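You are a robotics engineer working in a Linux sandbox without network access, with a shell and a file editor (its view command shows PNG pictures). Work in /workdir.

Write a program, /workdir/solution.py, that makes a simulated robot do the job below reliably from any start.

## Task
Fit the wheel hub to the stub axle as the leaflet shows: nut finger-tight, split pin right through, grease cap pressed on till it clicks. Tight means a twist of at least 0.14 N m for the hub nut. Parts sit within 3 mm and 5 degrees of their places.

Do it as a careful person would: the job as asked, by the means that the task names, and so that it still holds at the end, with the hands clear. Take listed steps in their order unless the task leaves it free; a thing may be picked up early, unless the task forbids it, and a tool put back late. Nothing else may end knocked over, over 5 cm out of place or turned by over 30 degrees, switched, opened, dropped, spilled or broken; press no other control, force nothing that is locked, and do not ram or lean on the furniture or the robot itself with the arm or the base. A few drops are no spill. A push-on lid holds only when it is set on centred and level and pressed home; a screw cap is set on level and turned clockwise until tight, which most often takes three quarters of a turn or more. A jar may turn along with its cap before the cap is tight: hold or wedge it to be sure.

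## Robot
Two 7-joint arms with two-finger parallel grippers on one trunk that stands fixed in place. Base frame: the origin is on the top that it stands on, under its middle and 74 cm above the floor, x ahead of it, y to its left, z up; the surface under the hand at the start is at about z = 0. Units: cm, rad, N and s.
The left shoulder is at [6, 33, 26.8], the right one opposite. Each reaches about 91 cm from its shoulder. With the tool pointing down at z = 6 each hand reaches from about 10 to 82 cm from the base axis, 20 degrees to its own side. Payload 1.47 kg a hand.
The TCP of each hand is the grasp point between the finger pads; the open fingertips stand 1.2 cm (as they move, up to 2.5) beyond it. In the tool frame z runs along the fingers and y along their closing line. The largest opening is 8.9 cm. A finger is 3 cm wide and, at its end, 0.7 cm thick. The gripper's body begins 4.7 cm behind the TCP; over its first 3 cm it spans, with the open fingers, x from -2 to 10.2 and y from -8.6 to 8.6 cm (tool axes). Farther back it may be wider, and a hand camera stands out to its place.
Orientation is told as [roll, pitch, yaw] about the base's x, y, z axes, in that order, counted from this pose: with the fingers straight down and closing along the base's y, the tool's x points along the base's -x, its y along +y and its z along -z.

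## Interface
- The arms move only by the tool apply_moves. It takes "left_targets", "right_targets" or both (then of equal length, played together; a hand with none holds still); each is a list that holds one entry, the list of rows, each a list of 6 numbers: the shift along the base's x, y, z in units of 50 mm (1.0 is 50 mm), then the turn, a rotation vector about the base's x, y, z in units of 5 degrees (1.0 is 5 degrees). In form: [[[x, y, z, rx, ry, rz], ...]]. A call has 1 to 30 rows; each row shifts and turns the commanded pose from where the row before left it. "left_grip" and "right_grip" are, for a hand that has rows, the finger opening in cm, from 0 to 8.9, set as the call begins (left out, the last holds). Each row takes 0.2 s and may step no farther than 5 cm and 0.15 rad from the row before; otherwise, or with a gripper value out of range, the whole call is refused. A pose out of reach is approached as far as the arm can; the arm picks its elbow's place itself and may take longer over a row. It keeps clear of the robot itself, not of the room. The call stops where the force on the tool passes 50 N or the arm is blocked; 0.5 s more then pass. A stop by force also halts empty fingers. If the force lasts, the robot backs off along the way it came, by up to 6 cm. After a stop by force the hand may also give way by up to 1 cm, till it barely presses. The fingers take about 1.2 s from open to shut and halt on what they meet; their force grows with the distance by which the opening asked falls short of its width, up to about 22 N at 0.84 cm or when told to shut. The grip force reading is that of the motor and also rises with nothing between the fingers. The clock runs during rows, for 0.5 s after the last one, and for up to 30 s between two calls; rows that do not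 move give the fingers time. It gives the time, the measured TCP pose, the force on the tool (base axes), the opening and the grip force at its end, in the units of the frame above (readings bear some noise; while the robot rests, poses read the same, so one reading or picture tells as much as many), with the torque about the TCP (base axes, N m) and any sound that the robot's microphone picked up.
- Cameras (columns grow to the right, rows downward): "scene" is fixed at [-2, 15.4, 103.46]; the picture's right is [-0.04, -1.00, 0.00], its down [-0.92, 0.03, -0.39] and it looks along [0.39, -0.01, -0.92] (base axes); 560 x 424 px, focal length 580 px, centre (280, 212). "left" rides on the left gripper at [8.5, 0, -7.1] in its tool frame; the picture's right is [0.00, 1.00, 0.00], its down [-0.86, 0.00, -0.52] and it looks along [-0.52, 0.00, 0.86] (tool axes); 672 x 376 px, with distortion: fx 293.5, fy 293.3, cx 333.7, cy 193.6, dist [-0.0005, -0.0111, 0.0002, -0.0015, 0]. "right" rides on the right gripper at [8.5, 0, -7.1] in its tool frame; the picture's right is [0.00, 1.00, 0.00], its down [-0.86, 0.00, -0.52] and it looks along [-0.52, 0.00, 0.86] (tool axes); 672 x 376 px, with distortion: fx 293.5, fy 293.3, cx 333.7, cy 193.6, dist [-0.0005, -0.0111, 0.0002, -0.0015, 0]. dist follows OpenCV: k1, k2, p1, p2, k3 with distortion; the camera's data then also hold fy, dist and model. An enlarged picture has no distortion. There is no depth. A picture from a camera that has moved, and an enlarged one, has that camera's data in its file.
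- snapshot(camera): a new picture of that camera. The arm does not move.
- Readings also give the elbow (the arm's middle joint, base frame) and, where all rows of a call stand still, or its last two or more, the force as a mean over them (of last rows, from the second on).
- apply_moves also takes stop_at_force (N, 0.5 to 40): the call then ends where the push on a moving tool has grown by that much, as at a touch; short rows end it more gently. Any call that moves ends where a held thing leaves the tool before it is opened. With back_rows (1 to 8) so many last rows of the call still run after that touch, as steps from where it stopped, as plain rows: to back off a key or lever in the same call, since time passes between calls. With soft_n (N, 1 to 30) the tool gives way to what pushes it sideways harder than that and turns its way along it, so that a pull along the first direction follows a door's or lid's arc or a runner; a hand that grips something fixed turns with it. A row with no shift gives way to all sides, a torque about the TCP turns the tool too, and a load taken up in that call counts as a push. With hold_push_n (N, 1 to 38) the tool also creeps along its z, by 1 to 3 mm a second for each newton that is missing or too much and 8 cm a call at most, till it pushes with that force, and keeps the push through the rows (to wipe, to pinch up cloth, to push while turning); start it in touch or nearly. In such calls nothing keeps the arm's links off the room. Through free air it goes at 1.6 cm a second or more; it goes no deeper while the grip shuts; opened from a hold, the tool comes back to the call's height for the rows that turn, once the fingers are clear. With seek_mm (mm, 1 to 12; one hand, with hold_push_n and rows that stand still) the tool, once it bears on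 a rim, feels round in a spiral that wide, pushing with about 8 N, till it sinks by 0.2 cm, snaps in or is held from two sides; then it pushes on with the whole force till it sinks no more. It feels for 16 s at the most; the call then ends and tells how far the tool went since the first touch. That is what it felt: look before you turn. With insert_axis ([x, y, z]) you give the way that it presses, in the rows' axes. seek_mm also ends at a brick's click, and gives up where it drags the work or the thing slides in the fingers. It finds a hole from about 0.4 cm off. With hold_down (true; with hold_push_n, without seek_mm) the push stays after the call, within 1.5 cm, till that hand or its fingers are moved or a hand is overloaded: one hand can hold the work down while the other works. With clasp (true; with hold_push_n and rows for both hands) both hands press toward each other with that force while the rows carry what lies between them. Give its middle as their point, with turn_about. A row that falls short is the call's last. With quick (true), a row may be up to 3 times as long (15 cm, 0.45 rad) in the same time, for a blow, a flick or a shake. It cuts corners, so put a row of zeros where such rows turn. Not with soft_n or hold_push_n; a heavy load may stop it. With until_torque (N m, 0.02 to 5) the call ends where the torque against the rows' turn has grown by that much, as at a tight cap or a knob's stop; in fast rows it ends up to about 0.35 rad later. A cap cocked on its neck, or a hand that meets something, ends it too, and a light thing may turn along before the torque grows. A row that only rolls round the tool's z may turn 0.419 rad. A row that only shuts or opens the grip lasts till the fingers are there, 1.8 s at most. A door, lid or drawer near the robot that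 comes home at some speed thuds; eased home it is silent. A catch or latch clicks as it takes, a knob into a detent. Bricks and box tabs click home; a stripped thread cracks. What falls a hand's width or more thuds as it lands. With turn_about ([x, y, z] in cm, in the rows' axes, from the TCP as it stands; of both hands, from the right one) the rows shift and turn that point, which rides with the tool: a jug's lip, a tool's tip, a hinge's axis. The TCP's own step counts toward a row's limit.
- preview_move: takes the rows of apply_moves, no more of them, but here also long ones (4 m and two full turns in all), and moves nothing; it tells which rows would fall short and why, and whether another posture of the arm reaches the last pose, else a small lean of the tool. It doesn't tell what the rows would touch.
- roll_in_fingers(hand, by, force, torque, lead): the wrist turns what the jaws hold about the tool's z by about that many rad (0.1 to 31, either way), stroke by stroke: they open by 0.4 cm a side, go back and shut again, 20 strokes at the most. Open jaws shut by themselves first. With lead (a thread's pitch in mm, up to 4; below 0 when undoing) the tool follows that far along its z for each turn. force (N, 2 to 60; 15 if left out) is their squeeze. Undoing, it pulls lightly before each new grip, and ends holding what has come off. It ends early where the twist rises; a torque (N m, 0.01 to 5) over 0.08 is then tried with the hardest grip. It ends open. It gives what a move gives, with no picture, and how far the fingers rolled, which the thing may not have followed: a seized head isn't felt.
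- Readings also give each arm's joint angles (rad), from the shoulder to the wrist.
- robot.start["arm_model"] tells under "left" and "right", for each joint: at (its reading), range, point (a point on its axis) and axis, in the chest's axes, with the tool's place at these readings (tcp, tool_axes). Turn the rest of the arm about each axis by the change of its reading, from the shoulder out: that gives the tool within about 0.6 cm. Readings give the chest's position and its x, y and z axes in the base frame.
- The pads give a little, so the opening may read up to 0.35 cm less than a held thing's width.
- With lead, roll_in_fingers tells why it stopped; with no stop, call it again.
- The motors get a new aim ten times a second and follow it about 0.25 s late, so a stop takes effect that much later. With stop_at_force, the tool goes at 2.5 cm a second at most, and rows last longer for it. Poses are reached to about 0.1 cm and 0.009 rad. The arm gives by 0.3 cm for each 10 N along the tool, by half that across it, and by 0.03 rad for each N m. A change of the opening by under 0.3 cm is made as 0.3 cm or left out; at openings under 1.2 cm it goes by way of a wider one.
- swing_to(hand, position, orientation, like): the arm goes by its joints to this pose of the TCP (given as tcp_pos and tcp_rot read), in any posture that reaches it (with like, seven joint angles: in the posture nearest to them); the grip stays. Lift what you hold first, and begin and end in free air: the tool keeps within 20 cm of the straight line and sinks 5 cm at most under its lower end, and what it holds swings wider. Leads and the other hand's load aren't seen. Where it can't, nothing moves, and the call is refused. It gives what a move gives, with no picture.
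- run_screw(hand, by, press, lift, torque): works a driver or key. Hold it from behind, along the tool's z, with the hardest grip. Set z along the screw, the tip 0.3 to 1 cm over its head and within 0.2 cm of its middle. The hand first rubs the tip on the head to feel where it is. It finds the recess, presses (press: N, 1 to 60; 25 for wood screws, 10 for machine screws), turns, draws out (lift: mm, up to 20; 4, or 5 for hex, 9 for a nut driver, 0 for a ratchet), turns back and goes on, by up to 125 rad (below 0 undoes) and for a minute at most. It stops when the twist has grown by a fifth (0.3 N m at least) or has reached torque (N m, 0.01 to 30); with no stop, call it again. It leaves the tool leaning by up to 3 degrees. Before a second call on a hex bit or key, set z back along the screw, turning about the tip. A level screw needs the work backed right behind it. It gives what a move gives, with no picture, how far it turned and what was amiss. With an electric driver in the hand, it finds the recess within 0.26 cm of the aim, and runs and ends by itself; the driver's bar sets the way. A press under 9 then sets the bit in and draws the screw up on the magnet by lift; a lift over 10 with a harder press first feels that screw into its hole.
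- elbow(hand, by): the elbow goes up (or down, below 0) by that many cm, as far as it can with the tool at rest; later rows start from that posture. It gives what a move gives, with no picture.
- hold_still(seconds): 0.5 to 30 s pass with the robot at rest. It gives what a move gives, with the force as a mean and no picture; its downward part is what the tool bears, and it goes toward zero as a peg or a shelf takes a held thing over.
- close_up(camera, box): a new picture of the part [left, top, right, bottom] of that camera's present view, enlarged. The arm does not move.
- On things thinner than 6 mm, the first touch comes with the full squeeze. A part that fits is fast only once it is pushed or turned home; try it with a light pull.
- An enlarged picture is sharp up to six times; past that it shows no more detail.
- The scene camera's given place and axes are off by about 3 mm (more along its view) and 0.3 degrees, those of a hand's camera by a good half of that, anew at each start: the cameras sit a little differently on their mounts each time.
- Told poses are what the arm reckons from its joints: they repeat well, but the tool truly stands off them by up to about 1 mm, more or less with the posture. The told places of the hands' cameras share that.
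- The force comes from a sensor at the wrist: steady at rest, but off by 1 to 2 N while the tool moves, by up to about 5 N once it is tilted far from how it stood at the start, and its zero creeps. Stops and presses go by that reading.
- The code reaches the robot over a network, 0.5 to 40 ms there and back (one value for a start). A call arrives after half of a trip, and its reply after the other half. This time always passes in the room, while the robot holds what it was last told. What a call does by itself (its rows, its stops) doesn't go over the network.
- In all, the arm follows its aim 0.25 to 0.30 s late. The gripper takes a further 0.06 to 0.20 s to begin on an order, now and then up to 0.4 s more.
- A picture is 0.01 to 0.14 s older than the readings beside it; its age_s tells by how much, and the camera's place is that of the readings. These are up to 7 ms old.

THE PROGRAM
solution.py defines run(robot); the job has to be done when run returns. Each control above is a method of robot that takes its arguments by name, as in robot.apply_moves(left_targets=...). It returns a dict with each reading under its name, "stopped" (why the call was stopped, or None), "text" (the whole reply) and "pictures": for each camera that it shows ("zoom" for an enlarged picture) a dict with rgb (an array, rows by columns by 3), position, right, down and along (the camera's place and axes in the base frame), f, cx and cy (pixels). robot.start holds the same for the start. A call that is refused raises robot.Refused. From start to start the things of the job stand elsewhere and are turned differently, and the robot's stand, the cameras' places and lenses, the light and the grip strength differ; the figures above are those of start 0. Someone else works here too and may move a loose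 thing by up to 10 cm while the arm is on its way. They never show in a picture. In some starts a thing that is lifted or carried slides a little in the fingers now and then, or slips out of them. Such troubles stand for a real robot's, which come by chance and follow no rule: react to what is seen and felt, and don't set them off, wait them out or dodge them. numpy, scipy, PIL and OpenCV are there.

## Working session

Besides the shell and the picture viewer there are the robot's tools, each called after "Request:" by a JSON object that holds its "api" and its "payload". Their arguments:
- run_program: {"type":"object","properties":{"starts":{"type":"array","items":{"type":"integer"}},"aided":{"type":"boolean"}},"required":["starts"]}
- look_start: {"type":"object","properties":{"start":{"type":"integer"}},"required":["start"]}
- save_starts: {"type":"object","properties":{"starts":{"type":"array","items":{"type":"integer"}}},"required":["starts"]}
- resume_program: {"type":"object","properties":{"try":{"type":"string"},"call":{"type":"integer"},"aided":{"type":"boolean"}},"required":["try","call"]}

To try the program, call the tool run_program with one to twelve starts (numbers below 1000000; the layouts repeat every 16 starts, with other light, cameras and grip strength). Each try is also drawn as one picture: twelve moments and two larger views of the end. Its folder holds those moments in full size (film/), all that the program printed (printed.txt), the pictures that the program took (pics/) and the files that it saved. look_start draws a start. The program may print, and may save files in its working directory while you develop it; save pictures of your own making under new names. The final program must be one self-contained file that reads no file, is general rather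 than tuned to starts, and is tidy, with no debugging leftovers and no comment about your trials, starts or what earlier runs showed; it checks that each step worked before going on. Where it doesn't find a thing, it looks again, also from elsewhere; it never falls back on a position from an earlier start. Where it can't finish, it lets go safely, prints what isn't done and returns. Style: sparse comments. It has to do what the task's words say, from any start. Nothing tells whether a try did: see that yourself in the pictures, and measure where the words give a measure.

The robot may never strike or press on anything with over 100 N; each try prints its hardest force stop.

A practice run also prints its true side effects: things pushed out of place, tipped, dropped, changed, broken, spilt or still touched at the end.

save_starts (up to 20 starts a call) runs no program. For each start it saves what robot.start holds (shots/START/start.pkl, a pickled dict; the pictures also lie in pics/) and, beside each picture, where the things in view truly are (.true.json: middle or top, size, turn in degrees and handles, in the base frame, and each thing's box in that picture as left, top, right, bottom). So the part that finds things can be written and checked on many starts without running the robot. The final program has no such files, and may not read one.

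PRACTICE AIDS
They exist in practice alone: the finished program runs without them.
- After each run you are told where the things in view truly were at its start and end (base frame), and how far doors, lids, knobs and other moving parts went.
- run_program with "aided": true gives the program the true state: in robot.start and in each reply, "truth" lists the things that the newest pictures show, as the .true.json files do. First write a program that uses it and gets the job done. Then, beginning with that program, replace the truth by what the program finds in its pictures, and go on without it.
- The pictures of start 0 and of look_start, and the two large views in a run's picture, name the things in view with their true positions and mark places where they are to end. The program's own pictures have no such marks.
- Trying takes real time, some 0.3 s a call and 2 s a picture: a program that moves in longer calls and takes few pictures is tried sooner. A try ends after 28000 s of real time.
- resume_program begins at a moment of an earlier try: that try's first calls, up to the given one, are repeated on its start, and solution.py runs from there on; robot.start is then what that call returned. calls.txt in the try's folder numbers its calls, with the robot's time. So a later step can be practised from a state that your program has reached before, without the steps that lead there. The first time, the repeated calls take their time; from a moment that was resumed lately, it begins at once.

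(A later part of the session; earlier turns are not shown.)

```bash
cd /workdir && cat src/d_find.py src/e_room.py src/f_arm.py
```

```text
# ---------------------------------------------------------------- the axle and the leaflet

def rectangle(half_x, half_y, z, corner=0.0):
    x, y = half_x - corner, half_y - corner
    return [[(s * half_x, -y, z), (s * half_x, y, z)] for s in (1, -1)] + \
           [[(-x, s * half_y, z), (x, s * half_y, z)] for s in (1, -1)]


AXLE_TOP, HOLE_HEIGHT = 13.0, 12.37
AXLE_RIMS = [(0.7, AXLE_TOP, 0), (2.03, 5.0, 1)]
DARK_PLATE, BASE_PLATE = rectangle(4.5, 4.9, 4.18, 1.6), rectangle(5.93, 5.93, 0.7, 0.2)
LEAFLET_HALF_WIDTH, LEAFLET_HALF_DEPTH, LEAFLET_HEIGHT = 21.0, 9.65, 26.5


def plate_candidates(views):
    """Places where something dark grey, of the size of the axle's plate, stands on the bench."""
    grid = lattice(np.array([45.0, 0, 0]), (45, 85), 1.0)
    plate, around = circles([(3, 4.2, 0), (4.2, 4.2, 0)], count=12), circles([(10, 0, 0), (13, 0, 0)], count=12)
    score = 0
    for view in views:
        grey = (np.linalg.norm(view.tint - [0, -0.08], axis=-1) < 0.16) & (view.light > 0.25) & (view.light < 1.1)
        score = score + (view.lookup(grey, grid[:, None] + plate.points).mean(1)
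                         * np.minimum(view.lookup(view.bare, grid[:, None] + around.points).mean(1), 0.4))
    for _ in range(4):
        best = grid[score.argmax()]
        if score.max() > 0.08:
            yield best
        score[np.linalg.norm(grid - best, axis=1) < 7] = 0


def fit_axle(view, guess):
    """The axle's foot, the direction of its cross hole, and how well plate and shaft fit."""
    coarse = segments(DARK_PLATE + BASE_PLATE, 0.8)
    _, foot, yaw = best_pose([view], coarse, lattice(guess, 2.5, 0.25), np.arange(0, PI, 0.06), 0.2)
    fits = []
    for start in (yaw, yaw + PI / 2):
        facing = bearing(view.place - foot) - start
        outline = segments(DARK_PLATE, 0.15) + segments(BASE_PLATE, 0.4) + circles(AXLE_RIMS, facing)
        values, _ = fit(view, outline, lambda v: (foot + [v[0], v[1], 0], turned(UP * (start + v[2]))), [1, 1, 0.2],
                        (0.3, 0.15, 0.07, 0.04))
        found, turn = foot + [values[0], values[1], 0], start + values[2]
        fits.append((search(view, outline, [found], 0.07, turned(UP * turn))[0], found, turn))
    quality, foot, yaw = max(fits, key=lambda entry: entry[0])
    return foot, yaw, quality


def axle_in(view, axle):
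    """The axle's foot as this picture has it, which takes out the small error of the arm's present posture."""
    top = circles(AXLE_RIMS[:1])
    shift, _ = fit(view, top, lambda v: (axle + [v[0], v[1], 0], np.eye(3)), [0.1, 0.1], (0.07, 0.04, 0.02))
    found = axle + [shift[0], shift[1], 0]
    return found if sharpness(view, top, found, np.eye(3)) > 0.4 else axle


def on_leaflet(across, up):
    """Points on the leaflet's face in its own frame, whose x points out of its front."""
    across, up = np.broadcast_arrays(across, up)
    return np.stack([LEAFLET_HALF_DEPTH * (1 - up), LEAFLET_HALF_WIDTH * across, LEAFLET_HEIGHT * up], -1).reshape(-1, 3)


def fit_leaflet(views, axle):
    """The leaflet's middle, the way that it faces, and how well it fits."""
    corners = on_leaflet(np.array([-1, 1, 1, -1]), np.array([0, 0, 1, 1]))
    border = segments(polygon(corners), 2.0)
    inside = on_leaflet(np.linspace(-0.92, 0.92, 7)[:, None], np.array([0.06, 0.3, 0.6, 0.93]))
    before = on_leaflet(np.linspace(-0.9, 0.9, 9), 0) + [1.5, 0, 0]
    paper = [np.linalg.norm(view.tint - [-0.03, 0.08], axis=-1) < 0.15 for view in views]
    best = (0, None, None)
    for facing in np.arange(0, 2 * PI, 0.07):
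        axes = turned(UP * facing)
        middles = lattice(axle - 34 * axes[:, 0], (22, 30), 1.5, axes[:, 0], axes[:, 1])
        scores = sum(view.lookup(mask, middles[:, None] + inside @ axes.T).mean(1)
                     * view.lookup(view.bare, middles[:, None] + before @ axes.T).mean(1)
                     for view, mask in zip(views, paper))
        best = max(best, (scores.max(), middles[scores.argmax()], facing), key=lambda entry: entry[0])
    cover, middle, facing = best
    if middle is None:
        return None, None, 0
    for span, step in ((4, 0.6), (0.6, 0.2)):
        edges, middle, facing = best_pose(views, border, lattice(middle, span, step),
                                          facing + np.arange(-5, 6) * step / 25, step)
    return middle, facing, edges * cover / len(views)


def adjust(views, axle, hole, covered_by):
    """From views of the axle: the error of the camera's mount, the axle's foot, and a correction to its turn.

    covered_by holds the rims of the uppermost part on the axle, if there is one."""
    rims = AXLE_RIMS[:1] + covered_by if covered_by else AXLE_RIMS
    feet = [place_rims(view, rims, axle, 0.6 if covered_by else 1.3) for view in views]
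    values = np.r_[np.zeros(6), np.median(feet, 0)[:2], axle[2], 0]
    start, spread = values.copy(), np.array([0.2] * 3 + [0.004] * 3 + [2, 2, 0.002, 0.05])
    for reach in (0.06, 0.03):
        seen = []
        for view, foot in zip(views, feet):
            outline = (circles(AXLE_RIMS[:1]) if covered_by else
                       circles(AXLE_RIMS, bearing(view.place - foot) - hole) + segments(DARK_PLATE, 0.5))
            pixels, normals = outline.placed(view, foot, turned(UP * (hole + values[9])))
            found, weight = edges_near(view, pixels, normals, reach * view.scale(foot + 9 * UP))
            seen.append((view, outline.points, found, normals * weight[:, None] * 10 / view.scale(foot + 9 * UP)))

        def misses(v):
            out = [(v - start) / spread]
            for view, points, found, normals in seen:
                view.correct(v[:6])
                out.append(((view.project(v[6:9] + points @ turned(UP * (hole + v[9])).T) - found) * normals).sum(1))
            return np.concatenate(out)

        values = least_squares(misses, values, loss="soft_l1", f_scale=0.5, x_scale=spread).x
        misses(values)
        feet = [values[6:9]] * len(views)
    return values[:6], values[6:9], values[9]


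# ---------------------------------------------------------------- what is in the way

@dataclass
class Solid:
    """A convex body: all that lies behind its planes."""
    normals: np.ndarray
    offsets: np.ndarray

    def distance(self, points):
        return (points @ self.normals.T - self.offsets).max(-1)

    def hit_by(self, origin, rays, margin, within=np.inf):
        slopes = rays @ self.normals.T
        lengths = (self.offsets + margin - self.normals @ origin) / np.where(slopes == 0, 1e-9, slopes)
        return np.where(slopes < 0, lengths, 0).max(1) < np.where(slopes < 0, within, lengths).min(1)

    def hides(self, origin, points):
        return self.hit_by(origin, points - origin, 0, 0.995)


def upright(centre, reaches, top, bottom=-1.0, yaw=0.0):
    """An upright prism whose sides, evenly turned, lie that far from the centre."""
    sides = np.array([heading(yaw + 2 * PI * k / len(reaches)) for k in range(len(reaches))])
    return Solid(np.vstack([sides, UP, -UP]), np.r_[sides @ centre + reaches, top, -bottom])


def column(centre, radius, top, bottom=-1.0):
    return upright(centre, [radius] * 12, top, bottom)


def solid_of(thing):
    return column(thing.middle, thing.radius, thing.foot[2] + thing.kind.height)


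def leaflet_solid(middle, facing):
    ahead, across = heading(facing), heading(facing + PI / 2)
    slope = np.arctan2(LEAFLET_HALF_DEPTH, LEAFLET_HEIGHT)
    faces = [side * ahead * np.cos(slope) + UP * np.sin(slope) for side in (1, -1)]
    normals = np.array(faces + [across, -across, UP, -UP])
    reaches = [LEAFLET_HALF_DEPTH * np.cos(slope)] * 2 + [LEAFLET_HALF_WIDTH] * 2 + [LEAFLET_HEIGHT, -1.0]
    return Solid(normals, normals @ middle + reaches + 1.2)


CAMERA_MAST = [column(np.zeros(3), 4.5, 6), upright(np.zeros(3), [5.5, 4.5, 11, 4.5], 13), column(np.zeros(3), 2.5, 110)]


def block(xs, ys, zs):
    return np.stack(np.meshgrid(xs, ys, zs), -1).reshape(-1, 3)


HAND_BODY = np.vstack([block(np.linspace(-2, 10.2, 10), np.linspace(-8.6, 8.6, 13), [-4.6, -7.6]),
                       block(np.linspace(-4.5, 11, 8), np.linspace(-9, 9, 9), [-9.5, -13]),
                       block([-5, 0, 5], [-5, 0, 5], [-17, -21])])
FINGER_THICKNESS = [(0.0, 0.7), (0.8, 0.7), (1.6, 1.4), (2.8, 2.1), (4.0, 2.8), (5.2, 3.4), (6.0, 4.2)]


def hand_points(openings):
    """Points on the hand, in its own frame, with the fingers at each of the openings."""
    points = [HAND_BODY]
    for opening in openings:
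        for above, thickness in FINGER_THICKNESS:
            across = opening / 2 + np.linspace(0, thickness, 3)
            points.append(block(np.linspace(-1.5, 1.5, 5), np.r_[across, -across], [tip_reach(opening) - above]))
    return np.vstack(points)


def clearance(points, solids):
    return min((solid.distance(points).min() for solid in solids), default=np.inf)


def unexplained(view, solids):
    """Patches on the bench that none of the solids accounts for, each as its middle and its size in cm."""
    odd = ~view.bare[::2, ::2]
    rows, columns = np.nonzero(odd)
    rays = view.rays(2 * np.c_[columns, rows])
    odd[rows, columns] = ~np.any([solid.hit_by(view.place, rays, 0.4) for solid in solids], axis=0)
    labels, count = ndimage.label(ndimage.binary_dilation(odd), np.ones((3, 3)))
    patches = []
    for label in range(1, count + 1):
        patch = labels == label
        pixels = 2.0 * np.argwhere(patch & odd)[:, ::-1]
        if len(pixels) < 5 or not view.holds(pixels, 3).all():
            continue
        places = view.onto(pixels, 1.0)
        middle = (places.min(0) + places.max(0)) / 2
        size = np.linalg.norm(places - middle, axis=1).max()
        around = view.bare[::2, ::2][ndimage.binary_dilation(patch, iterations=2) & ~patch]
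        if 0.5 < size < 16 and view.scale(middle) > 3.5 and around.mean() > 0.25:
            patches.append((middle, size))
    return patches

# ---------------------------------------------------------------- the arms

ROW_SHIFT, ROW_TURN = 5.0, np.radians(5)
SHOULDER_HEIGHT, WRIST_BACK, WRIST_OFFSET, WRIST_RANGE = 26.8, 24.7, 7.6, 2.9
UPPER_ARM, FOREARM = np.array([29.3, 5.25]), np.array([34.25, 7.75])
STRETCH, LINK_RADIUS = (10.5, 63.5), 5.5
WIDE_OPEN, MILD_LEAN = 8.9, 0.4


def steps_between(start, start_axes, end, end_axes, step):
    shift, turn = end - start, turn_between(start_axes, end_axes)
    count = int(max(1, np.ceil(np.linalg.norm(shift) / step), np.ceil(np.linalg.norm(turn) / 0.14)))
    return [np.r_[shift, turn] / count] * count


class Arm:
    """One arm with its camera. It keeps track of the commanded pose, which the rows build on."""

    def __init__(self, robot, side):
        self.robot, self.side = robot, side
        self.base = np.array([6.0, 33.0 if side == "left" else -33.0, 0.0])
        self.mirror = np.array([-1, 1, -1, 1, -1, 1, -1]) if side == "left" else np.ones(7)
        self.readings = robot.start
        self.aim, self.aim_axes = self.position, self.axes
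        self.lens = robot.start["pictures"][side]
        place, axes = camera_pose(self.lens)
        self.mount = self.axes.T @ (place - self.position), self.axes.T @ axes
        self.mount_error = np.zeros(6)
        self.bench = bench_tint(self.lens["rgb"])
        self.home = self.base + 25 * heading(bearing(self.position - self.base)) + 60 * UP
        self.axle, self.clicks = None, 0

    def reading(self, name):
        return np.array(self.readings[f"{self.side}_{name}"], float)

    @property
    def position(self):
        return self.reading("tcp_pos")

    @property
    def axes(self):
        return Rotation.from_euler("xyz", self.reading("tcp_rot")).as_matrix() @ TOOL_DOWN

    @property
    def opening(self):
        return float(self.reading("opening"))

    @property
    def stopped(self):
        return self.readings.get("stopped")

    def play(self, steps, grip=None, **options):
        """Plays steps (shift in cm, turn in rad); tells whether they ran through."""
        if grip is not None:
            options[f"{self.side}_grip"] = float(np.clip(grip, 0, WIDE_OPEN))
        for first in range(0, len(steps), 30):
            part = np.array(steps[first:first + 30], float)
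            rows = (part / np.repeat([ROW_SHIFT, ROW_TURN], 3)).tolist()
            self.readings = self.robot.apply_moves(**{f"{self.side}_targets": [rows]}, **options)
            self.clicks += any(sound in self.readings["text"] for sound in ("snap", "click"))
            start, shift = self.aim, part[:, :3].sum(0)
            self.aim = start + shift
            for step in part:
                self.aim_axes = turned(step[3:]) @ self.aim_axes
            if self.stopped or "hold_push_n" in options or not self.at(self.aim, self.aim_axes, 0.5):
                if "on the row's line" in (self.stopped or "") and shift.any():
                    self.aim = start + shift * ((self.position - start) @ shift) / (shift @ shift)
                if not self.at(self.aim, self.aim_axes, 0.25):
                    self.aim = self.position
                if not self.at(self.position, self.aim_axes, 0.25):
                    self.aim_axes = self.axes
                return False
        return True

    def at(self, position, axes, within):
        turn = np.linalg.norm(turn_between(self.axes, axes))
        return np.linalg.norm(self.position - position) < within and turn < within / 12

    def move(self, position=None, axes=None, grip=None, step=3.0, **options):
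        """Goes in a straight line; tells whether it got there."""
        end = self.aim if position is None else position, self.aim_axes if axes is None else axes
        return self.play(steps_between(self.aim, self.aim_axes, *end, step), grip, **options)

    def trim(self):
        """In free air: makes up for what the measured pose lacks of the aim; tells whether it is there."""
        position, axes = self.aim, self.aim_axes
        if self.at(position, axes, 0.07):
            return True
        self.aim, self.aim_axes = self.position, self.axes
        return self.move(position, axes)

    def shift(self, by, **options):
        return self.move(self.aim + by, **options)

    def roll(self, angle, step=0.4, rise=0.0, **options):
        count = int(max(1, np.ceil(abs(angle) / step)))
        return self.play([np.array([0, 0, rise, 0, 0, angle]) / count] * count, **options)

    def grip(self, opening):
        self.play([np.zeros(6)], opening)

    def polar(self, position, axes):
        """A pose as the wrist's azimuth, distance and height about the arm's base, its roll and the tool's lean."""
        wrist = position - WRIST_BACK * axes[:, 2] - self.base
        yaw, lean = yaw_and_lean(axes)
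        return np.array([bearing(wrist), flat(wrist), wrist[2], wrap(bearing(wrist) - yaw - PI), lean])

    def from_polar(self, azimuth, distance, height, roll, lean):
        axes = tool_axes(azimuth - roll - PI, lean)
        return self.base + distance * heading(azimuth) + height * UP + WRIST_BACK * axes[:, 2], axes

    def posture(self, position, axes):
        """Joint angles for the pose with the arm in one upright plane, points along the arm, and its stretch."""
        down = axes[:, 2]
        hand = position - WRIST_BACK * down - self.base
        a, b = np.linalg.norm(UPPER_ARM), np.linalg.norm(FOREARM)
        offset = unit(np.cross(down, np.cross(heading(bearing(hand)), down)))
        for _ in range(6):
            wrist = hand - WRIST_OFFSET * offset
            ahead, out, up = heading(bearing(wrist)), flat(wrist), wrist[2] - SHOULDER_HEIGHT
            stretch = np.hypot(out, up)
            d = np.clip(stretch, b - a + 0.1, a + b - 0.1)
            rake = np.arctan2(out, up) - np.arccos((a * a + d * d - b * b) / (2 * a * d))
            shoulder = rake - bearing(UPPER_ARM)
            elbow = np.arccos((a * a + b * b - d * d) / (2 * a * b)) - bearing(UPPER_ARM) - bearing(FOREARM)
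            forearm = ahead * np.sin(elbow - shoulder) - UP * np.cos(elbow - shoulder)
            offset = unit(offset + 0.9 * unit(forearm - (forearm @ down) * down))
        roll = self.polar(position, axes)[3]
        joints = np.array([bearing(wrist), shoulder, 0, PI - elbow,
                           angle_about(forearm, np.cross(UP, ahead), np.cross(offset, down)),
                           np.arctan2(forearm @ offset, forearm @ down), roll + wrap(angle_about(down, offset, axes[:, 0]) - roll)])
        corners = np.array([SHOULDER_HEIGHT * UP, (SHOULDER_HEIGHT + a * np.cos(rake)) * UP + a * np.sin(rake) * ahead, wrist, hand])
        links = self.base + np.linspace(corners[:-1], corners[1:], 8).reshape(-1, 3)
        return joints * self.mirror, links, stretch * (1 if hand @ ahead > 0 else -1)

    def can_take(self, position, axes):
        """Whether the pose is in reach, with the wrist off its stops and not stretched out straight."""
        joints, _, stretch = self.posture(position, axes)
        roll = max(abs(joints[6]), abs(self.polar(position, axes)[3]))
        return STRETCH[0] < stretch < STRETCH[1] and roll <= WRIST_RANGE and abs(joints[4]) < 1.4 and joints[5] > 0.15

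    def clearance(self, position, axes, points, solids):
        """The least gap between the solids and the arm, or the points that ride with its tool."""
        own_base = column(self.base, 6.8, SHOULDER_HEIGHT + 6)
        return min(clearance(position + points @ axes.T, solids + [own_base]),
                   clearance(self.posture(position, axes)[1], solids) - LINK_RADIUS)

    def solids(self):
        """This arm as something that the other has to keep clear of."""
        return [column(self.base, 8.0, 60), column(self.position, 11.0, 110, self.position[2] - 3)]

    def arc(self, position, axes, height):
        """Poses round the arm's base, at that height, from over the present pose to over the given one."""
        (yaw, lean), (end_yaw, end_lean) = yaw_and_lean(self.aim_axes), yaw_and_lean(axes)
        stops = [self.polar(at_height(place, height), tool_axes(*angles)) for place, angles in (
            (self.aim, (yaw, lean)), (self.aim, (yaw, np.clip(lean, -MILD_LEAN, MILD_LEAN))),
            (position, (end_yaw, np.clip(end_lean, -MILD_LEAN, MILD_LEAN))), (position, (end_yaw, end_lean)))]
        way = [stops[0]]
        for start, end in zip(stops, stops[1:]):
            change = np.abs(end - start)
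            turn = abs((end - start) @ [1, 0, 0, -1, 0]) + change[4]
            length = np.hypot(change[0] * max(start[1], end[1]), change[1])
            way += list(np.linspace(start, end, int(np.ceil(max(length / 3.5, turn / 0.13) - 1e-3)) + 1)[1:])
        way = np.array(way + [stops[-1]] * (len(way) == 1))
        ceiling = SHOULDER_HEIGHT + np.sqrt(np.maximum((STRETCH[1] - 1) ** 2 - (way[:, 1] - WRIST_OFFSET) ** 2, 0))
        ends = [self.polar(self.aim, self.aim_axes)[2], self.polar(position, axes)[2]]
        way[:, 2] = np.minimum(way[:, 2], np.maximum(ceiling, min(ends)))
        return [self.from_polar(*values) for values in way]

    def follow(self, poses, **options):
        poses = [(self.aim, self.aim_axes)] + poses
        return self.play([step for a, b in zip(poses, poses[1:]) for step in steps_between(*a, *b, 4.5)], **options)

    def swing(self, position, axes):
        """Goes there by the joints, ending with the arm in one upright plane; tells whether it got there."""
        try:
            self.readings = self.robot.swing_to(
                hand=self.side, position=position.tolist(), like=self.posture(position, axes)[0].tolist(),
                orientation=Rotation.from_matrix(axes @ TOOL_DOWN).as_euler("xyz").tolist())
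        except self.robot.Refused:
            return False
        there = self.at(position, axes, 0.4)
        self.aim, self.aim_axes = (position, axes) if there else (self.position, self.axes)
        return there and not self.stopped

    def straighten(self):
        """Brings the elbow back into the arm's plane and the wrist off its stop, where they have strayed."""
        pose = self.polar(self.aim, self.aim_axes)
        strays = np.abs(self.reading("joint angles") - self.posture(self.aim, self.aim_axes)[0])
        if abs(pose[4]) < MILD_LEAN + 0.05 and (strays[2] > 0.2 or strays[6] > 0.5):
            pose[3] = np.clip(pose[3], -WRIST_RANGE, WRIST_RANGE)
            self.swing(*self.from_polar(*pose))

    def outward_yaw(self, point):
        """The yaw that puts the camera on the far side of the point, with the wrist in the middle of its range."""
        return bearing(point - self.base) + PI

    def holding(self):
        return self.opening > 0.5 and self.reading("finger_force") > 1.0

    def view(self, picture):
        pose = self.position + self.axes @ self.mount[0], self.axes @ self.mount[1]
        return View(picture, pose, self.mount_error, self.bench)

    def snapshot(self):
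        return self.view(self.robot.snapshot(camera=self.side)["pictures"][self.side])

    def close_up(self, point, half):
        """An enlarged picture that shows at least half cm round the point."""
        whole = self.view(self.lens)
        halves = whole.size / 2 * np.clip(half * whole.scale(point) / (whole.size[1] / 2), 1 / 6, 1)
        middle = np.clip(whole.project(point), halves, whole.size - halves)
        box = np.round(np.r_[middle - halves, middle + halves]).astype(int).tolist()
        return self.view(self.robot.close_up(camera=self.side, box=box)["pictures"]["zoom"])
```

```bash
cd /workdir && cat src/g_bench.py; echo ------; cat dev/log.py dev/lg dev/rs dev/go_on.py; echo; cat tmp/base.py tmp/ed.py
```

```text
# ---------------------------------------------------------------- getting about and finding things

class Bench:
    """What is known of the bench, and the ways of the arms over it."""

    def __init__(self, robot):
        self.arms = [Arm(robot, side) for side in ("left", "right")]
        self.axle, self.hole = None, 0.0
        self.room, self.stack, self.rest = list(CAMERA_MAST), [], []
        self.loose, self.to_fit, self.fitted = {}, list(ORDER), []
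        self.load = np.zeros((0, 3))

    def other(self, arm):
        return self.arms[arm is self.arms[0]]

    def obstacles(self, arm, without=None):
        loose = [solid_of(thing) for thing in self.loose.values() if thing is not without]
        rest = self.rest if without is None or without.foot[2] < RIB_TOP / 2 else []
        return self.room + self.stack + loose + rest + self.other(arm).solids()

    def travel(self, position, axes, grip=None):
        """Goes to a height where the way is clear, round to the pose, and down on it."""
        arm = self.arm
        solids = self.obstacles(arm)
        points = np.vstack([hand_points([arm.opening, grip or arm.opening]), self.load])
        for _ in range(2):
            way = self.plan_way(position, axes, points, solids)
            there = abs(way[0][0][2] - arm.aim[2]) < 0.1 or arm.move(at_height(arm.aim, way[0][0][2]))
            if there and arm.follow(way[1:], grip=grip):
                arm.straighten()
                if arm.at(position, axes, 0.07) or arm.move(position, axes) and arm.trim():
                    return
            if "left the tool" in (arm.stopped or ""):
                break
            self.get_free()
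        raise Trouble(f"the {arm.side} arm was held up on its way")

    def plan_way(self, position, axes, points, solids):
        arm = self.arm
        level, best = max(arm.aim[2], position[2]), (-np.inf, None)
        for height in np.r_[np.arange(level, max(level + 1, 42), 3.0), np.arange(level - 3, 14, -3.0)]:
            way = arm.arc(position, axes, height)
            gap = min(arm.clearance(*pose, points, solids) for pose in way[int(height >= level):])
            if gap > best[0] + 0.2:
                best = gap, way
            if gap > 1.5:
                break
        return best[1]

    def get_free(self):
        """After a hold-up: rises a little, sets the tool more upright and the arm in its plane."""
        arm = self.arm
        yaw, lean = yaw_and_lean(arm.aim_axes)
        arm.move(at_height(arm.aim, max(arm.aim[2], min(arm.aim[2] + 6, 24))), tool_axes(yaw, np.clip(lean, -0.2, 0.2)))
        pose = arm.polar(arm.aim, tool_axes(*np.clip(yaw_and_lean(arm.aim_axes), [-9, -0.2], [9, 0.2])))
        pose[3] = np.clip(pose[3], -WRIST_RANGE + 0.2, WRIST_RANGE - 0.2)
        arm.swing(*arm.from_polar(*pose))

    def park(self):
        self.travel(self.arm.home, tool_axes(self.arm.outward_yaw(self.arm.home)))

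    def use(self, arm):
        """Hands the work over to that arm."""
        if arm is not self.arm:
            self.park()
            self.arm = arm
        if arm.axle is None:
            arm.straighten()
            self.calibrate()

    def find_fixtures(self):
        """Draws both arms back, then finds the axle, the leaflet and the wall."""
        for arm in self.arms:
            arm.move(arm.home)
        views = []
        for yaw, lean in ((0, 0), (0, -0.3), (0.6, -0.1), (-0.6, -0.1)):
            for arm in self.arms:
                if views[1:] and not arm.move(arm.home, tool_axes(yaw, lean)):
                    arm.swing(arm.home, tool_axes(yaw, lean))
                views.append(arm.snapshot())
            if self.find_axle(views[-2:]) and self.find_leaflet(views):
                break
        else:
            raise Trouble("the stub axle and its leaflet were not found")
        before = self.axle + 10 * heading(self.hole + PI / 2)
        self.arm = min(self.arms, key=lambda arm: flat(before - arm.base))
        self.use(self.arm)

    def find_axle(self, views):
        for guess in plate_candidates(views):
            if self.axle is None:
                _, arm = max(zip(views, self.arms), key=lambda pair: pair[0].prospect(guess))
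                foot, hole, quality = fit_axle(arm.close_up(guess + 5 * UP, 11), guess)
                if quality > 0.5:
                    self.axle, self.hole = foot, hole
        return self.axle is not None

    def find_leaflet(self, views):
        """Also settles the way of the pin: from the right, as one faces the leaflet."""
        middle, facing, quality = fit_leaflet(views, self.axle)
        if quality < 0.12:
            return False
        self.hole = facing - PI / 2 + wrap(self.hole - facing + PI / 2, PI)
        out = heading(self.hole + PI / 2)
        back_edge = min(np.percentile(view.onto(np.argwhere(view.bare)[:, ::-1], 0) @ out, 0.5) for view in views[:2])
        wall = np.clip(back_edge, middle @ out - 20, middle @ out - LEAFLET_HALF_DEPTH)
        self.room += [leaflet_solid(middle, facing), Solid(out[None], np.array([wall + 1]))]
        return True

    def calibrate(self):
        """Looks at the axle from several sides to learn where it is for this arm and how the camera sits."""
        arm, views = self.arm, []
        for roll, height in ((0.0, 23), (1.9, 17.5), (0.8, 22), (0.0, 17.5), (-1.9, 17.5), (-0.8, 22)):
            self.travel(self.axle + height * UP, tool_axes(arm.outward_yaw(self.axle) - roll), WIDE_OPEN)
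            views.append(arm.close_up(self.axle + 8 * UP, 5.5))
        covered_by = [(radius, thing.foot[2] + z, side) for thing in self.fitted if thing.kind is not PIN
                      for radius, z, side in thing.kind.rims][-4:]
        axle = adjust(views, self.axle, self.hole, covered_by)[1]
        axle[2] = self.touch(axle + AXLE_TOP * UP) - AXLE_TOP
        arm.mount_error, arm.axle, turn = adjust(views, axle, self.hole, covered_by)
        self.axle, self.hole = at_height(arm.axle, 0), self.hole + turn
        self.stack[:4] = [upright(self.axle, [6.0] * 4, 1.2, yaw=self.hole),
                          upright(self.axle, [4.6, 5.0] * 2, 4.3, yaw=self.hole),
                          column(self.axle, 1.4, 9.0), column(self.axle, 0.9, AXLE_TOP)]
        arm.shift(3 * UP, grip=WIDE_OPEN)

    def touch(self, point):
        """The height at which the shut fingertips meet something at about that point."""
        arm = self.arm
        yaw = yaw_and_lean(arm.aim_axes)[0]
        arm.move(at_height(point, max(arm.aim[2], point[2] + 5)), tool_axes(yaw))
        arm.grip(0)
        arm.move(point + (tip_reach(0) + 0.7) * UP)
        if arm.shift(-1.4 * UP, step=0.1, stop_at_force=2.5):
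            raise Trouble("nothing was felt under the fingertips")
        return arm.position[2] - tip_reach(0)

    def viewpoints(self, near):
        """Places to look from: over where a thing was, over the axle, then along the bench with either arm."""
        along, out = heading(self.hole), heading(self.hole + PI / 2)
        first = self.arm
        if near is not None:
            for roll in (0.0, 2.0, -2.0):
                yaw = first.outward_yaw(near) - roll
                yield first, at_height(near - 5 * heading(yaw), 27), tool_axes(yaw)
        for arm in (first, self.other(first)):
            for place in (0 * UP, 22 * along + 8 * out, -22 * along + 8 * out, 42 * along + 10 * out, -42 * along + 10 * out):
                for roll in (-2.36, -0.79, 0.79, 2.36):
                    yield arm, self.axle + place + 33 * UP, tool_axes(arm.outward_yaw(self.axle + place) - roll)

    def find(self, kinds, near=None):
        """Looks from one place after another till these parts are found."""
        for arm, position, axes in list(self.viewpoints(near))[:14]:
            if all(kind in self.loose for kind in kinds):
                break
            points = hand_points([WIDE_OPEN])
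            if arm.can_take(position, axes) and arm.clearance(position, axes, points, self.obstacles(arm)) > 1:
                try:
                    self.use(arm)
                    self.travel(position, axes, WIDE_OPEN)
                except Trouble:
                    continue
                self.look_round()

    def look_round(self):
        """Takes a close look at everything in view that is not known yet."""
        arm = self.arm
        known = self.room[:-1] + self.stack + [solid_of(thing) for thing in self.loose.values()]
        known += [column(each.base, 7.0, 30) for each in self.arms]
        if all(kind in self.loose or kind not in self.to_fit for kind in (WASHER, PIN)):
            known += self.rest
        for middle, size in unexplained(arm.snapshot(), known):
            view = arm.close_up(middle, size + 2.5)
            self.note_rest(view)
            things = [recognise(view, kind, middle, size + 1.5) for kind in self.to_fit]
            taken = []
            for thing in sorted(things, key=lambda thing: -thing.quality):
                taken_up = any(flat(thing.middle - other.middle) < max(thing.radius, other.radius) for other in taken)
                if thing.quality > 0.42 and not taken_up:
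                    taken.append(thing)
                    self.note(thing)

    def note(self, thing):
        for other in list(self.loose.values()):
            if other.kind is not thing.kind and flat(thing.middle - other.middle) < max(thing.radius, other.radius):
                if other.quality > thing.quality:
                    return
                del self.loose[other.kind]
        if thing.kind not in self.loose or thing.quality > self.loose[thing.kind].quality - 0.15:
            self.loose[thing.kind] = thing

    def note_rest(self, view):
        blue = ndimage.binary_opening(view.blue, iterations=2)
        if blue.sum() > 500:
            places = view.onto(np.argwhere(blue)[::5, ::-1], 0.6)
            middle, sides, degrees = cv2.minAreaRect(places[:, :2].astype(np.float32))
            if 8 < max(sides) < 13:
                self.rest = [upright(at_height(middle, 0), np.tile(sides, 2) / 2, RIB_TOP, yaw=np.radians(degrees))]
------


import pickle,functools,traceback
np.set_printoptions(precision=2,suppress=True,linewidth=200)
LOG=open('log.txt','w'); JOB=[None]; VIEWS=[]; TRUE={}
def L(*a): print(f"{JOB[0].arm.readings.get('time_s',0):6.1f}" if JOB[0] else '',*a,file=LOG,flush=True)
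def short(x):
    if isinstance(x,Kind): return x.name
    if isinstance(x,Thing): return f'<{x.kind.name} {x.foot} {np.degrees(x.yaw):.1f} q{x.quality:.2f}>'
    if isinstance(x,Grasp): return f'<{x.arm.side}{" WALL"*x.by_wall} turn {np.degrees(x.turn):.0f} lean {x.lean} shift {x.shift}>'
    if isinstance(x,Hold): return f'<hold {x.offset} pitch {np.degrees(np.arctan2(x.axes[0,2],-x.axes[2,2])):.1f} yaw {np.degrees(np.arctan2(x.axes[1,0],-x.axes[0,0])):.1f}>'
    if isinstance(x,(tuple,list)): return ' '.join(short(y) for y in x)
    if isinstance(x,float): return f'{x:.2f}'
    return str(x)
def state(a=None):
    a=a or JOB[0].arm; return f"p{a.position} F{a.reading('ft_force')} Mz{a.reading('moment')[2]} o{a.opening} g{a.reading('finger_force')}"
def true(kind):
    key={'grease seal':'seal','large bearing':'large','small bearing':'small','bearing spacer':'spacer'}.get(kind.name,kind.name)
    return ' '.join(f"TRUE {t['centre']} z{t['foot_top_z']} yaw {t['yaw']} tilt {t['tilt']}" for n,t in TRUE.items() if key in n)
def spy(owner,name,extra=None):
    f=getattr(owner,name) if owner else globals()[name]
    @functools.wraps(f)
    def g(*a,**k):
        try: r=f(*a,**k)
        except Trouble as e:
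            if not getattr(e,'told',0): L('TROUBLE in',name,':',e,state()); print('TROUBLE',JOB[0].arm.readings.get('time_s'),e); e.told=1
            raise
        if extra is not False: L(name,'->',short(r),extra(*a) if extra else '')
        return r
    setattr(owner,name,g) if owner else globals().__setitem__(name,g)
_init=Job.__init__
class Tap:
    def __init__(s,r): s.r=r; s.start=r.start; s.Refused=r.Refused; s.n=0
    def __getattr__(s,n):
        def call(**k):
            s.n+=1
            try: r=getattr(s.r,n)(**k)
            except s.Refused as e: L('   refused',n,str(e)[:200]); raise
            t=r.get('truth') or []
            for x in (t['things'] if isinstance(t,dict) else t): TRUE[x['name']]=x
            odd=[l[:150] for l in r['text'].split('\n') if any(w in l for w in('heard','out of reach','stopped','left the','slip'))]
            side='left' if 'left_targets' in k or k.get('hand')=='left' else 'right'
            if odd: L(f'   #{s.n}',n,r.get(side+'_tcp_pos'),'F',r.get(side+'_ft_force'),[o.replace('the force on the tool changed by as much as was asked','touch').split('; the comm')[0] for o in odd])
            return r
        return call
def init(s,robot): _init(s,Tap(robot)); JOB[0]=s
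Job.__init__=init
_cu=Arm.close_up
def cu(s,*a):
    v=_cu(s,*a); VIEWS.append((s.robot.n,s.bench,s.position,s.axes,s.opening,{k:x for k,x in v.__dict__.items() if k not in('tint','bare','smoothed','rgb','blue','light')})); pickle.dump(VIEWS,open('views.pkl','wb')); return v
Arm.close_up=cu
Q=[]
_rf=refine
def refine(*a,**k):
    r=_rf(*a,**k); Q.append((r[0],r[1],np.degrees(np.arccos(min(1,r[2][2,2]))))); return r
def qs():
    if not Q: return ''
    f=lambda q:f'{q[0]:.2f}{q[1]}t{q[2]:.0f}'
    s='A'+f(Q[0])+(' B'+f(max(Q[1:],key=lambda q:q[0])) if Q[1:] else ''); Q.clear(); return s
N=lambda: f'#{JOB[0].arm.robot.n}'
spy(Bench,'calibrate',lambda s:f'{s.arm.side} {s.arm.axle} {np.degrees(s.hole):.1f} {s.arm.mount_error*[1,1,1,100,100,100]}')
spy(Bench,'look_round',lambda s:f'{N()} missing {[k.name for k in s.to_fit if k not in s.loose]}')
spy(Bench,'note',lambda s,t:N()+short(t))
for n in('travel','find','touch'): spy(Bench,n,False)
spy(Bench,'get_free',lambda s:state()+str(s.arm.reading('joint angles'))); spy(Job,'retake',lambda *a:state())
spy(Job,'plan_grasp'); spy(Job,'approach',lambda s,k,t:N()+' '+true(k)); spy(Job,'pick',lambda *a:state())
spy(None,'measure_hold',lambda a,v,h:f'{N()} {qs()} o{a.opening} g{a.reading("finger_force")} was {h.offset} '+true(h.kind))
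spy(None,'axle_in',lambda v,a:f'from {a}')
spy(Job,'lower',lambda s,h,y:f'foot {h.foot(s.arm)-s.arm.axle} '+state())
spy(Job,'on_axle',lambda s,k,z:f'{N()} {qs()} '+true(k)); spy(Job,'nip_up',lambda *a:state()); spy(Job,'put_back',lambda s:N())
for n in('slide_on','tighten','fit_nut','fit_cap','bring','check_hold'): spy(Job,n,False)
spy(Job,'fit_pin',lambda s,t:N()+true(PIN))
spy(Job,'fit',lambda s,k:f'======== {k.name} {N()}')

def enc(x):
    if isinstance(x,Kind): return ('@kind',x.name)
    if isinstance(x,Thing): return ('@thing',enc(x.kind),x.foot.tolist(),float(x.yaw),float(x.quality))
    if isinstance(x,Solid): return ('@solid',x.normals.tolist(),x.offsets.tolist())
    if isinstance(x,np.ndarray): return ('@arr',x.tolist(),x.shape)
    if isinstance(x,dict): return ('@dict',[(enc(k),enc(v)) for k,v in x.items()])
    if isinstance(x,(list,tuple)): return ('@list',[enc(y) for y in x])
    return x.item() if isinstance(x,np.generic) else x
def dec(x):
    if not isinstance(x,tuple): return x
    t=x[0]
    if t=='@kind': return next(k for k in ORDER if k.name==x[1])
    if t=='@thing': return Thing(dec(x[1]),np.array(x[2]),x[3],x[4])
    if t=='@solid': return Solid(np.array(x[1]),np.array(x[2]))
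    if t=='@arr': return np.array(x[1]).reshape(x[2])
    if t=='@dict': return {dec(k):dec(v) for k,v in x[1]}
    return [dec(y) for y in x[1]]
def dump(job,name):
    d={k:v for k,v in job.__dict__.items() if k not in('arms','arm')}; d['i']=job.arms.index(job.arm); d['n']=job.arm.robot.n; d['A']=[]
    for a in job.arms:
        e={k:v for k,v in a.__dict__.items() if k not in('robot','readings','lens')}; e['lens']={k:v for k,v in a.lens.items() if k!='rgb'}
        e['readings']={k:v for k,v in a.readings.items() if k not in('pictures','truth')}; d['A'].append(e)
    open(f'state_{name}.txt','w').write(repr(enc(d)))
def restore(robot,text):
    d=dec(eval(text)); job=Job.__new__(Job); tap=Tap(robot); tap.n=d.pop('n'); job.arms=[]
    for e in d.pop('A'):
        a=Arm.__new__(Arm); a.__dict__.update(e); a.robot=tap; a.lens['rgb']=np.zeros((376,672,3),np.uint8); job.arms.append(a)
    job.arm=job.arms[d.pop('i')]; job.__dict__.update(d); JOB[0]=job; return job
_fit=Job.fit
def fit_(s,k):
    dump(s,k.name.split()[-2]+k.name.split()[-1]); L('state',k.name,N()); return _fit(s,k)
Job.fit=fit_
#!/bin/bash
# lg run t0 t1
awk -v a=$2 -v b=$3 '$1+0>=a && $1+0<=b' /workdir/runs/$1*/log.txt | sed -e 's/  */ /g; s/\[ /[/g; s/ \]/]/g; s/apply_moves //; s/ -> None//; s/hand out of reach, approached as far as the arm can/OOR/; s/stopped in row/st/; s/ (\(left\|right\) hand)//; s/, /,/g' | cut -c1-${4:-250}
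#!/bin/bash
# rs RUN statename driver.py : builds a resume program; prints the call to resume at
cd /workdir; f=$(ls runs/$1*/state_*$2*.txt | head -1)
python3 - "$f" <<'P'
import sys,re
t=open(sys.argv[1]).read(); open('/workdir/tmp/state.py','w').write('\nSTATE='+repr(t)+'\n'); print(sys.argv[1],'call',re.search(r"\('n', (\d+)\)",t).group(1))
P
./mk.sh dev/log.py tmp/state.py ${3:-dev/go_on.py}


def run(robot):
    job = restore(robot, STATE)
    try:
        for kind in list(job.to_fit): job.fit(kind)
    except Trouble as trouble: print('Stopped', trouble)
    job.park()

import sys,pickle,glob,json,time
for f in ['a_geom','b_view','c_parts','d_find']: exec(open('/workdir/src/'+f+'.py').read())
np.set_printoptions(precision=3,suppress=True,linewidth=160)
def pose(r,h='right'): return np.array(r[h+'_tcp_pos']),Rotation.from_euler('xyz',r[h+'_tcp_rot']).as_matrix()@TOOL_DOWN
def load(f,off=np.zeros(6)):
    pic,r=pickle.load(open(f,'rb')); return View(pic,None,off),r
def view_of(d,bench=None):
    v=View.__new__(View); v.__dict__.update(d); v.smoothed={}
    v.bench=bench_tint(v.rgb) if bench is None else bench
    v.sort_colours(v.bench)
    return v
def views_of(f): return [view_of(d) for d in pickle.load(open(f,'rb'))]
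def truth(s):
    T={}
    for f in glob.glob(f'/workdir/shots/{s}/pics/*.true.json'):
        for t in json.load(open(f))['things']: T[t['name']]=t
    return T
def park(s): return views_of(f'/workdir/runs/02{0 if s<12 else 1}_start{s}/park.pkl')
def draw(im,v,o,origin,axes=np.eye(3),col=(255,0,0)):
    for p in v.project(origin+o.points@axes.T):
        if abs(p).max()<2000: cv2.circle(im,(int(round(p[0])),int(round(p[1]))),0,col,-1)
    return im
def save(name,ims,n=2,sc=1):
    ims=[cv2.resize(i if i.ndim==3 else np.dstack([i]*3),None,fx=sc,fy=sc,interpolation=cv2.INTER_AREA if sc<1 else cv2.INTER_CUBIC) for i in ims]
    w=max(i.shape[1] for i in ims); h=max(i.shape[0] for i in ims)
    W=np.zeros((h*((len(ims)+n-1)//n),w*n,3),np.uint8)
    for k,i in enumerate(ims): W[k//n*h:k//n*h+i.shape[0],k%n*w:k%n*w+i.shape[1]]=i
    cv2.imwrite('/workdir/tmp/'+name+'.png',W[...,::-1])
ALL=pickle.load(open('/workdir/tmp/truth.pkl','rb'))
def surveys():
    for f in sorted(glob.glob('/workdir/runs/02[34]_*/survey.pkl')):
        S=pickle.load(open(f,'rb')); s=int(f.split('start')[1].split('/')[0])
        S['views']=[(n,view_of(d,S['bench'])) for n,d in S['views']]; yield s,S
NAMES={SEAL:'brown grease seal',LARGE:'large taper bearing',SPACER:'black bearing spacer',HUB:'wheel hub',SMALL:'small taper bearing',WASHER:'thrust washer',NUT:'hub nut',LOCK:'slotted nut lock',PIN:'split pin',RING:'orange centring ring',CAP:'grease cap'}
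KIND={v:k for k,v in NAMES.items()}; SHORT={k:n for k,n in zip(ORDER,'seal large spacer hub small washer nut lock pin ring cap'.split())}

from PIL import Image
for f in ['e_room']: exec(open('/workdir/src/'+f+'.py').read())
def run_views(run):
    """views of a logged run: list of (call no, view, tcp, axes, opening)"""
    d=glob.glob(f'/workdir/runs/{run}*')[0]
    V=pickle.load(open(d+'/views.pkl','rb')); fs=sorted(glob.glob(d+'/pics/*_zoom.png'))
    out={}
    for (n,bench,p,ax,o,dd),f in zip(V,fs):
        out[n]=(f,bench,p,ax,o,dd)
    return out
def get(V,n):
    f,bench,p,ax,o,dd=V[n]; dd=dict(dd); dd['rgb']=np.array(Image.open(f).convert('RGB')); return view_of(dd,bench)
def sub(f,a,b):
    f='/workdir/src/'+f if not f.startswith(('/','dev')) else f
    s=open(f).read(); assert s.count(a)==1,(f,a,s.count(a)); open(f,'w').write(s.replace(a,b))
```

```bash
cd /workdir && dev/lg 037_start34 0 2000 230 | head -90
```

```text
 42.7 #30 [34.98,-27.07,15.43] F [-0.5,-0.1,1.1] ['st 11: touch']
 46.6 calibrate right [34.97 -27.04 -0.02] 89.9 [-0.11 0.02 0.17 0.03 -0.06 -0.02]
 51.2 note #35<grease cap [33.89 -44.25 0.01] -0.0 q0.74>
 51.2 note #36<thrust washer [31.17 -54.11 1.3] -0.0 q0.90>
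 51.2 note #37<nut lock [42.13 -44.43 -0.] 6.8 q0.57>
 51.2 note #38<centring ring [45.48 -52.15 0.01] -0.0 q0.77>
 51.2 look_round #38 missing ['grease seal','large bearing','bearing spacer','wheel hub','small bearing','hub nut','split pin']
 57.4 note #41<bearing spacer [21.13 -13.2 0.01] -0.0 q0.92>
 57.4 note #42<large bearing [17.44 -20.65 0.] -0.0 q0.91>
 57.4 note #43<hub nut [21.3 -29.25 0.01] 8.0 q0.95>
 57.4 note #44<thrust washer [31.07 -54.2 1.3] -0.0 q0.85>
 57.4 note #44<split pin [27.11 -61.03 1.3] 59.7 q0.53>
 57.4 look_round #44 missing ['grease seal','wheel hub','small bearing']
 64.7 note #48<wheel hub [42.2 -8.44 0.02] 61.7 q0.69>
 64.7 look_round #48 missing ['grease seal','small bearing']
 69.7 note #52<small bearing [24.01 6.22 -0.] 0.0 q0.85>
 69.7 look_round #52 missing ['grease seal']
 83.0 note #59<grease seal [28.43 15.93 0.02] -0.0 q0.85>
 83.0 look_round #59 missing []
 83.0 state grease seal #59
 83.0 plan_grasp -> <right turn 245 lean 0 shift 0> 
 91.5 approach -> <grease seal [28.5 15.94 0.04] -0.0 q0.96> <right turn 245 lean 0 shift 0> #64 TRUE [28.4,16.0,0.4] z[0.0,0.7] yaw 12.0 tilt 0
 95.9 #68 [28.54,15.95,1.86] F [0.1,-0.3,0.9] ['st 15: touch']
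 103.1 pick -> <hold [-0.09 -0. 2.57] pitch 0.4 yaw -0.3> p[28.45 15.92 9.43] F[0. 0. -0.4] Mz-0.01 o4.07 g2.0
 110.3 measure_hold -> <hold [-0.01 -0.01 2.54] pitch 0.2 yaw -0.3> #76 A0.75[35.08 -27.03 13.84]t0 B0.71[35.14 -27.03 13.91]t1 o4.07 g1.8 was [-0.09 -0. 2.57] TRUE [35.1,-27.0,14.2] z[13.8,14.5] yaw -53.0 tilt 0
 118.5 lower foot [0.04 0.06 6.06] p[35.02 -26.96 8.58] F[0. 0.2 -0.1] Mz-0.01 o5.56 g27.7
 121.6 axle_in -> [34.98 -27.03 -0.02] from [34.97 -27.04 -0.02]
 121.6 on_axle -> <grease seal [34.98 -27.07 4.24] -0.0 q0.64> True #83 A0.64[34.98 -27.07 4.24]t0 B0.66[34.99 -27.07 4.29]t1 TRUE [35.0,-27.0,4.6] z[4.2,4.9] yaw -52.0 tilt 0
 121.6 fit ======== grease seal #83
 121.6 state large bearing #83
 121.6 plan_grasp -> <right WALL turn 80 lean -0.65 shift 1> 
 128.3 approach -> <large bearing [17.44 -20.63 0.04] -0.0 q0.84> <right WALL turn 80 lean -0.65 shift 1> #87 TRUE [17.5,-20.6,0.8] z[0.0,1.5] yaw -170.0 tilt 0
 137.5 pick -> <hold [-1.65 -1.83 3.26] pitch 37.0 yaw -0.1> p[17.75 -15.76 9.38] F[0. 0. -1.] Mz-0.01 o0.76 g28.2
 145.2 measure_hold -> <hold [-1.96 -1.94 3.07] pitch 38.3 yaw 0.1> #98 A0.46[34.68 -26.87 13.8]t1 B0.49[34.65 -26.88 13.71]t1 o0.76 g28.6 was [-1.65 -1.83 3.26] TRUE [34.7,-26.8,14.6] z[13.7,15.4] yaw -61.0 tilt 2
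 149.4 lower foot [0.19 0.13 12.34] p[34.78 -28.32 16.19] F[-0.2 -0.2 -0.9] Mz0.01 o0.76 g27.4
 156.1 axle_in -> [34.98 -27.02 -0.02] from [34.97 -27.04 -0.02]
 156.1 on_axle -> <large bearing [34.98 -27.03 7.78] -0.0 q0.85> False #107 A0.12[34.83 -27.13 4.98]t0 B0.85[34.98 -27.03 7.78]t16 TRUE [35.1,-26.8,8.5] z[6.8,10.2] yaw -69.0 tilt 16
 156.1 TROUBLE in slide_on : the large bearing does not sit in its place p[35. -27.02 18.99] F[0.1 0.2 0.4] Mz0.01 o6.05 g0.0
 158.0 put_back #108
 158.0 axle_in -> [34.98 -27.02 -0.02] from [34.97 -27.04 -0.02]
 158.0 on_axle -> <large bearing [34.97 -27.03 7.77] -0.0 q0.81> False #109 A0.10[34.84 -27.15 4.97]t0 B0.81[34.97 -27.03 7.77]t16 TRUE [35.1,-26.8,8.5] z[6.8,10.2] yaw -69.0 tilt 16
 166.2 retake -> <hold [-0.05 -0. 1.91] pitch 0.0 yaw -0.0> p[35.02 -27.03 9.68] F[-0.4 -0.3 0.5] Mz0.0 o4.72 g27.3
 169.2 measure_hold #116 A0.19[34.98 -27.01 13.77]t0 B0.24[34.66 -26.99 13.52]t7 o4.72 g27.2 was [-0.05 -0. 1.91] TRUE [35.1,-26.8,14.5] z[12.8,16.2] yaw -69.0 tilt 16
 169.2 TROUBLE in check_hold : the large bearing is not in the hand as it should be p[35.05 -27. 15.68] F[-0.3 -0.2 -0.8] Mz0.0 o4.72 g27.2
 173.5 put_back #119
 175.2 axle_in -> [34.98 -27.04 -0.02] from [34.97 -27.04 -0.02]
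 175.2 on_axle -> <large bearing [35.06 -26.96 7.24] -0.1 q0.49> False #122 A0.14[34.91 -27.05 4.99]t0 B0.49[35.06 -26.96 7.24]t11 TRUE [35.1,-26.8,8.5] z[6.8,10.2] yaw -67.0 tilt 16
 184.3 retake -> <hold [0.02 -0. 1.96] pitch -0.2 yaw 0.1> p[35.05 -27.02 9.2] F[-1.2 -3. 1.2] Mz-0.01 o4.72 g27.5
 187.1 measure_hold #130 A0.13[34.67 -27.05 13.82]t0 B0.27[33.84 -27.06 13.64]t8 o4.72 g27.3 was [0.02 -0. 1.96] TRUE [35.0,-26.9,15.1] z[13.5,16.8] yaw -67.0 tilt 16
 187.1 TROUBLE in check_hold : the large bearing is not in the hand as it should be p[34.96 -27.07 15.78] F[-0.2 -0.5 -0.5] Mz0.0 o4.72 g27.3
 191.4 put_back #133
 193.1 axle_in -> [35.01 -27.05 -0.02] from [34.97 -27.04 -0.02]
 193.1 on_axle -> <large bearing [35.01 -27.06 7.81] -0.0 q0.83> False #136 A0.11[34.88 -26.95 4.98]t0 B0.83[35.01 -27.06 7.81]t16 TRUE [35.0,-26.8,8.5] z[6.9,10.2] yaw -64.0 tilt 16
 201.2 retake -> <hold [-0.01 0. 1.89] pitch -0.1 yaw 0.1> p[35.03 -27.01 9.7] F[-0.3 0. 0.7] Mz0.0 o4.72 g27.1
 204.1 measure_hold #143 A0.21[35. -27. 13.75]t0 B0.26[34.46 -27.02 13.35]t0 o4.72 g27.6 was [-0.01 0. 1.89] TRUE [35.0,-26.8,14.5] z[12.9,16.0] yaw -64.0 tilt 15
 204.1 TROUBLE in check_hold : the large bearing is not in the hand as it should be p[34.97 -26.99 15.64] F[0. -0.2 -0.7] Mz0.0 o4.72 g27.6
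 208.3 put_back #146
 210.8 axle_in -> [34.99 -27.03 -0.02] from [34.97 -27.04 -0.02]
 210.8 on_axle -> <large bearing [34.94 -27.08 8.31] -0.0 q0.56> False #150 A0.09[34.88 -26.89 4.98]t0 B0.56[34.94 -27.08 8.31]t16 TRUE [34.9,-26.8,8.6] z[7.1,10.0] yaw -68.0 tilt 16
 218.6 retake -> <hold [0.02 0. 1.93] pitch 0.1 yaw -0.2> p[34.92 -27.02 10.24] F[-0.2 -0.2 0.4] Mz0.01 o4.72 g27.0
 222.0 measure_hold #158 A0.13[35.19 -27.13 13.69]t0 B0.25[35.31 -27.13 13.54]t19 o4.72 g27.0 was [0.02 0. 1.93] TRUE [34.9,-26.9,13.9] z[12.5,15.3] yaw -68.0 tilt 16
 222.0 TROUBLE in check_hold : the large bearing is not in the hand as it should be p[34.91 -27.15 15.62] F[-0.4 -0.3 -0.6] Mz0.0 o4.72 g27.0
 226.0 put_back #161
 228.5 axle_in -> [35.01 -27.04 -0.02] from [34.97 -27.04 -0.02]
 228.5 on_axle -> <large bearing [35.01 -27.05 7.82] 1.1 q0.78> False #165 A0.07[34.94 -27.12 4.97]t0 B0.78[35.01 -27.05 7.82]t16 TRUE [34.8,-26.9,8.5] z[6.9,10.2] yaw -83.0 tilt 16
 238.1 retake -> <hold [-0.01 0. 1.87] pitch 0.1 yaw -0.0> p[35.01 -27.05 9.69] F[-0.1 -0.4 0.7] Mz0.01 o4.81 g26.9
 240.8 measure_hold #174 A0.24[34.98 -26.98 13.78]t0 B0.31[34.41 -26.98 13.4]t9 o4.81 g26.8 was [-0.01 0. 1.87] TRUE [34.8,-26.9,14.5] z[12.8,16.1] yaw -83.0 tilt 16
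 240.8 TROUBLE in check_hold : the large bearing is not in the hand as it should be p[34.96 -26.99 15.66] F[0. -0.9 -0.4] Mz0.02 o4.81 g26.8
 245.0 put_back #177
 246.7 axle_in -> [34.99 -27.02 -0.02] from [34.97 -27.04 -0.02]
 246.7 on_axle False #180 A0.17[34.99 -27.18 4.97]t0 B0.38[35.01 -26.99 6.54]t3 TRUE [35.1,-27.0,8.4] z[7.0,9.8] yaw -84.0 tilt 13
 250.4 look_round #185 missing ['large bearing']
 255.3 look_round #188 missing ['large bearing']
 264.4 look_round #193 missing ['large bearing']
 268.1 look_round #197 missing ['large bearing']
 271.4 look_round #199 missing ['large bearing']
 277.5 look_round #205 missing ['large bearing']
 282.7 look_round #209 missing ['large bearing']
 294.4 look_round #213 missing ['large bearing']
 298.7 look_round #216 missing ['large bearing']
 303.0 look_round #219 missing ['large bearing']
 307.3 look_round #222 missing ['large bearing']
 316.3 note #227<thrust washer [31.16 -54.12 1.31] -0.0 q0.81>
 316.3 note #228<thrust washer [31.16 -54.12 1.31] -0.0 q0.70>
 316.3 note #228<split pin [27.25 -60.85 1.3] 59.6 q0.67>
 316.3 look_round #228 missing ['large bearing']
 322.3 look_round #231 missing ['large bearing']
 326.8 look_round #234 missing ['large bearing']
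 326.8 TROUBLE in approach : the large bearing was not found p[26.92 -49.03 32.98] F[-0.6 -0.2 0.6] Mz0.0 o8.88 g0.1
 328.7 put_back #235
```

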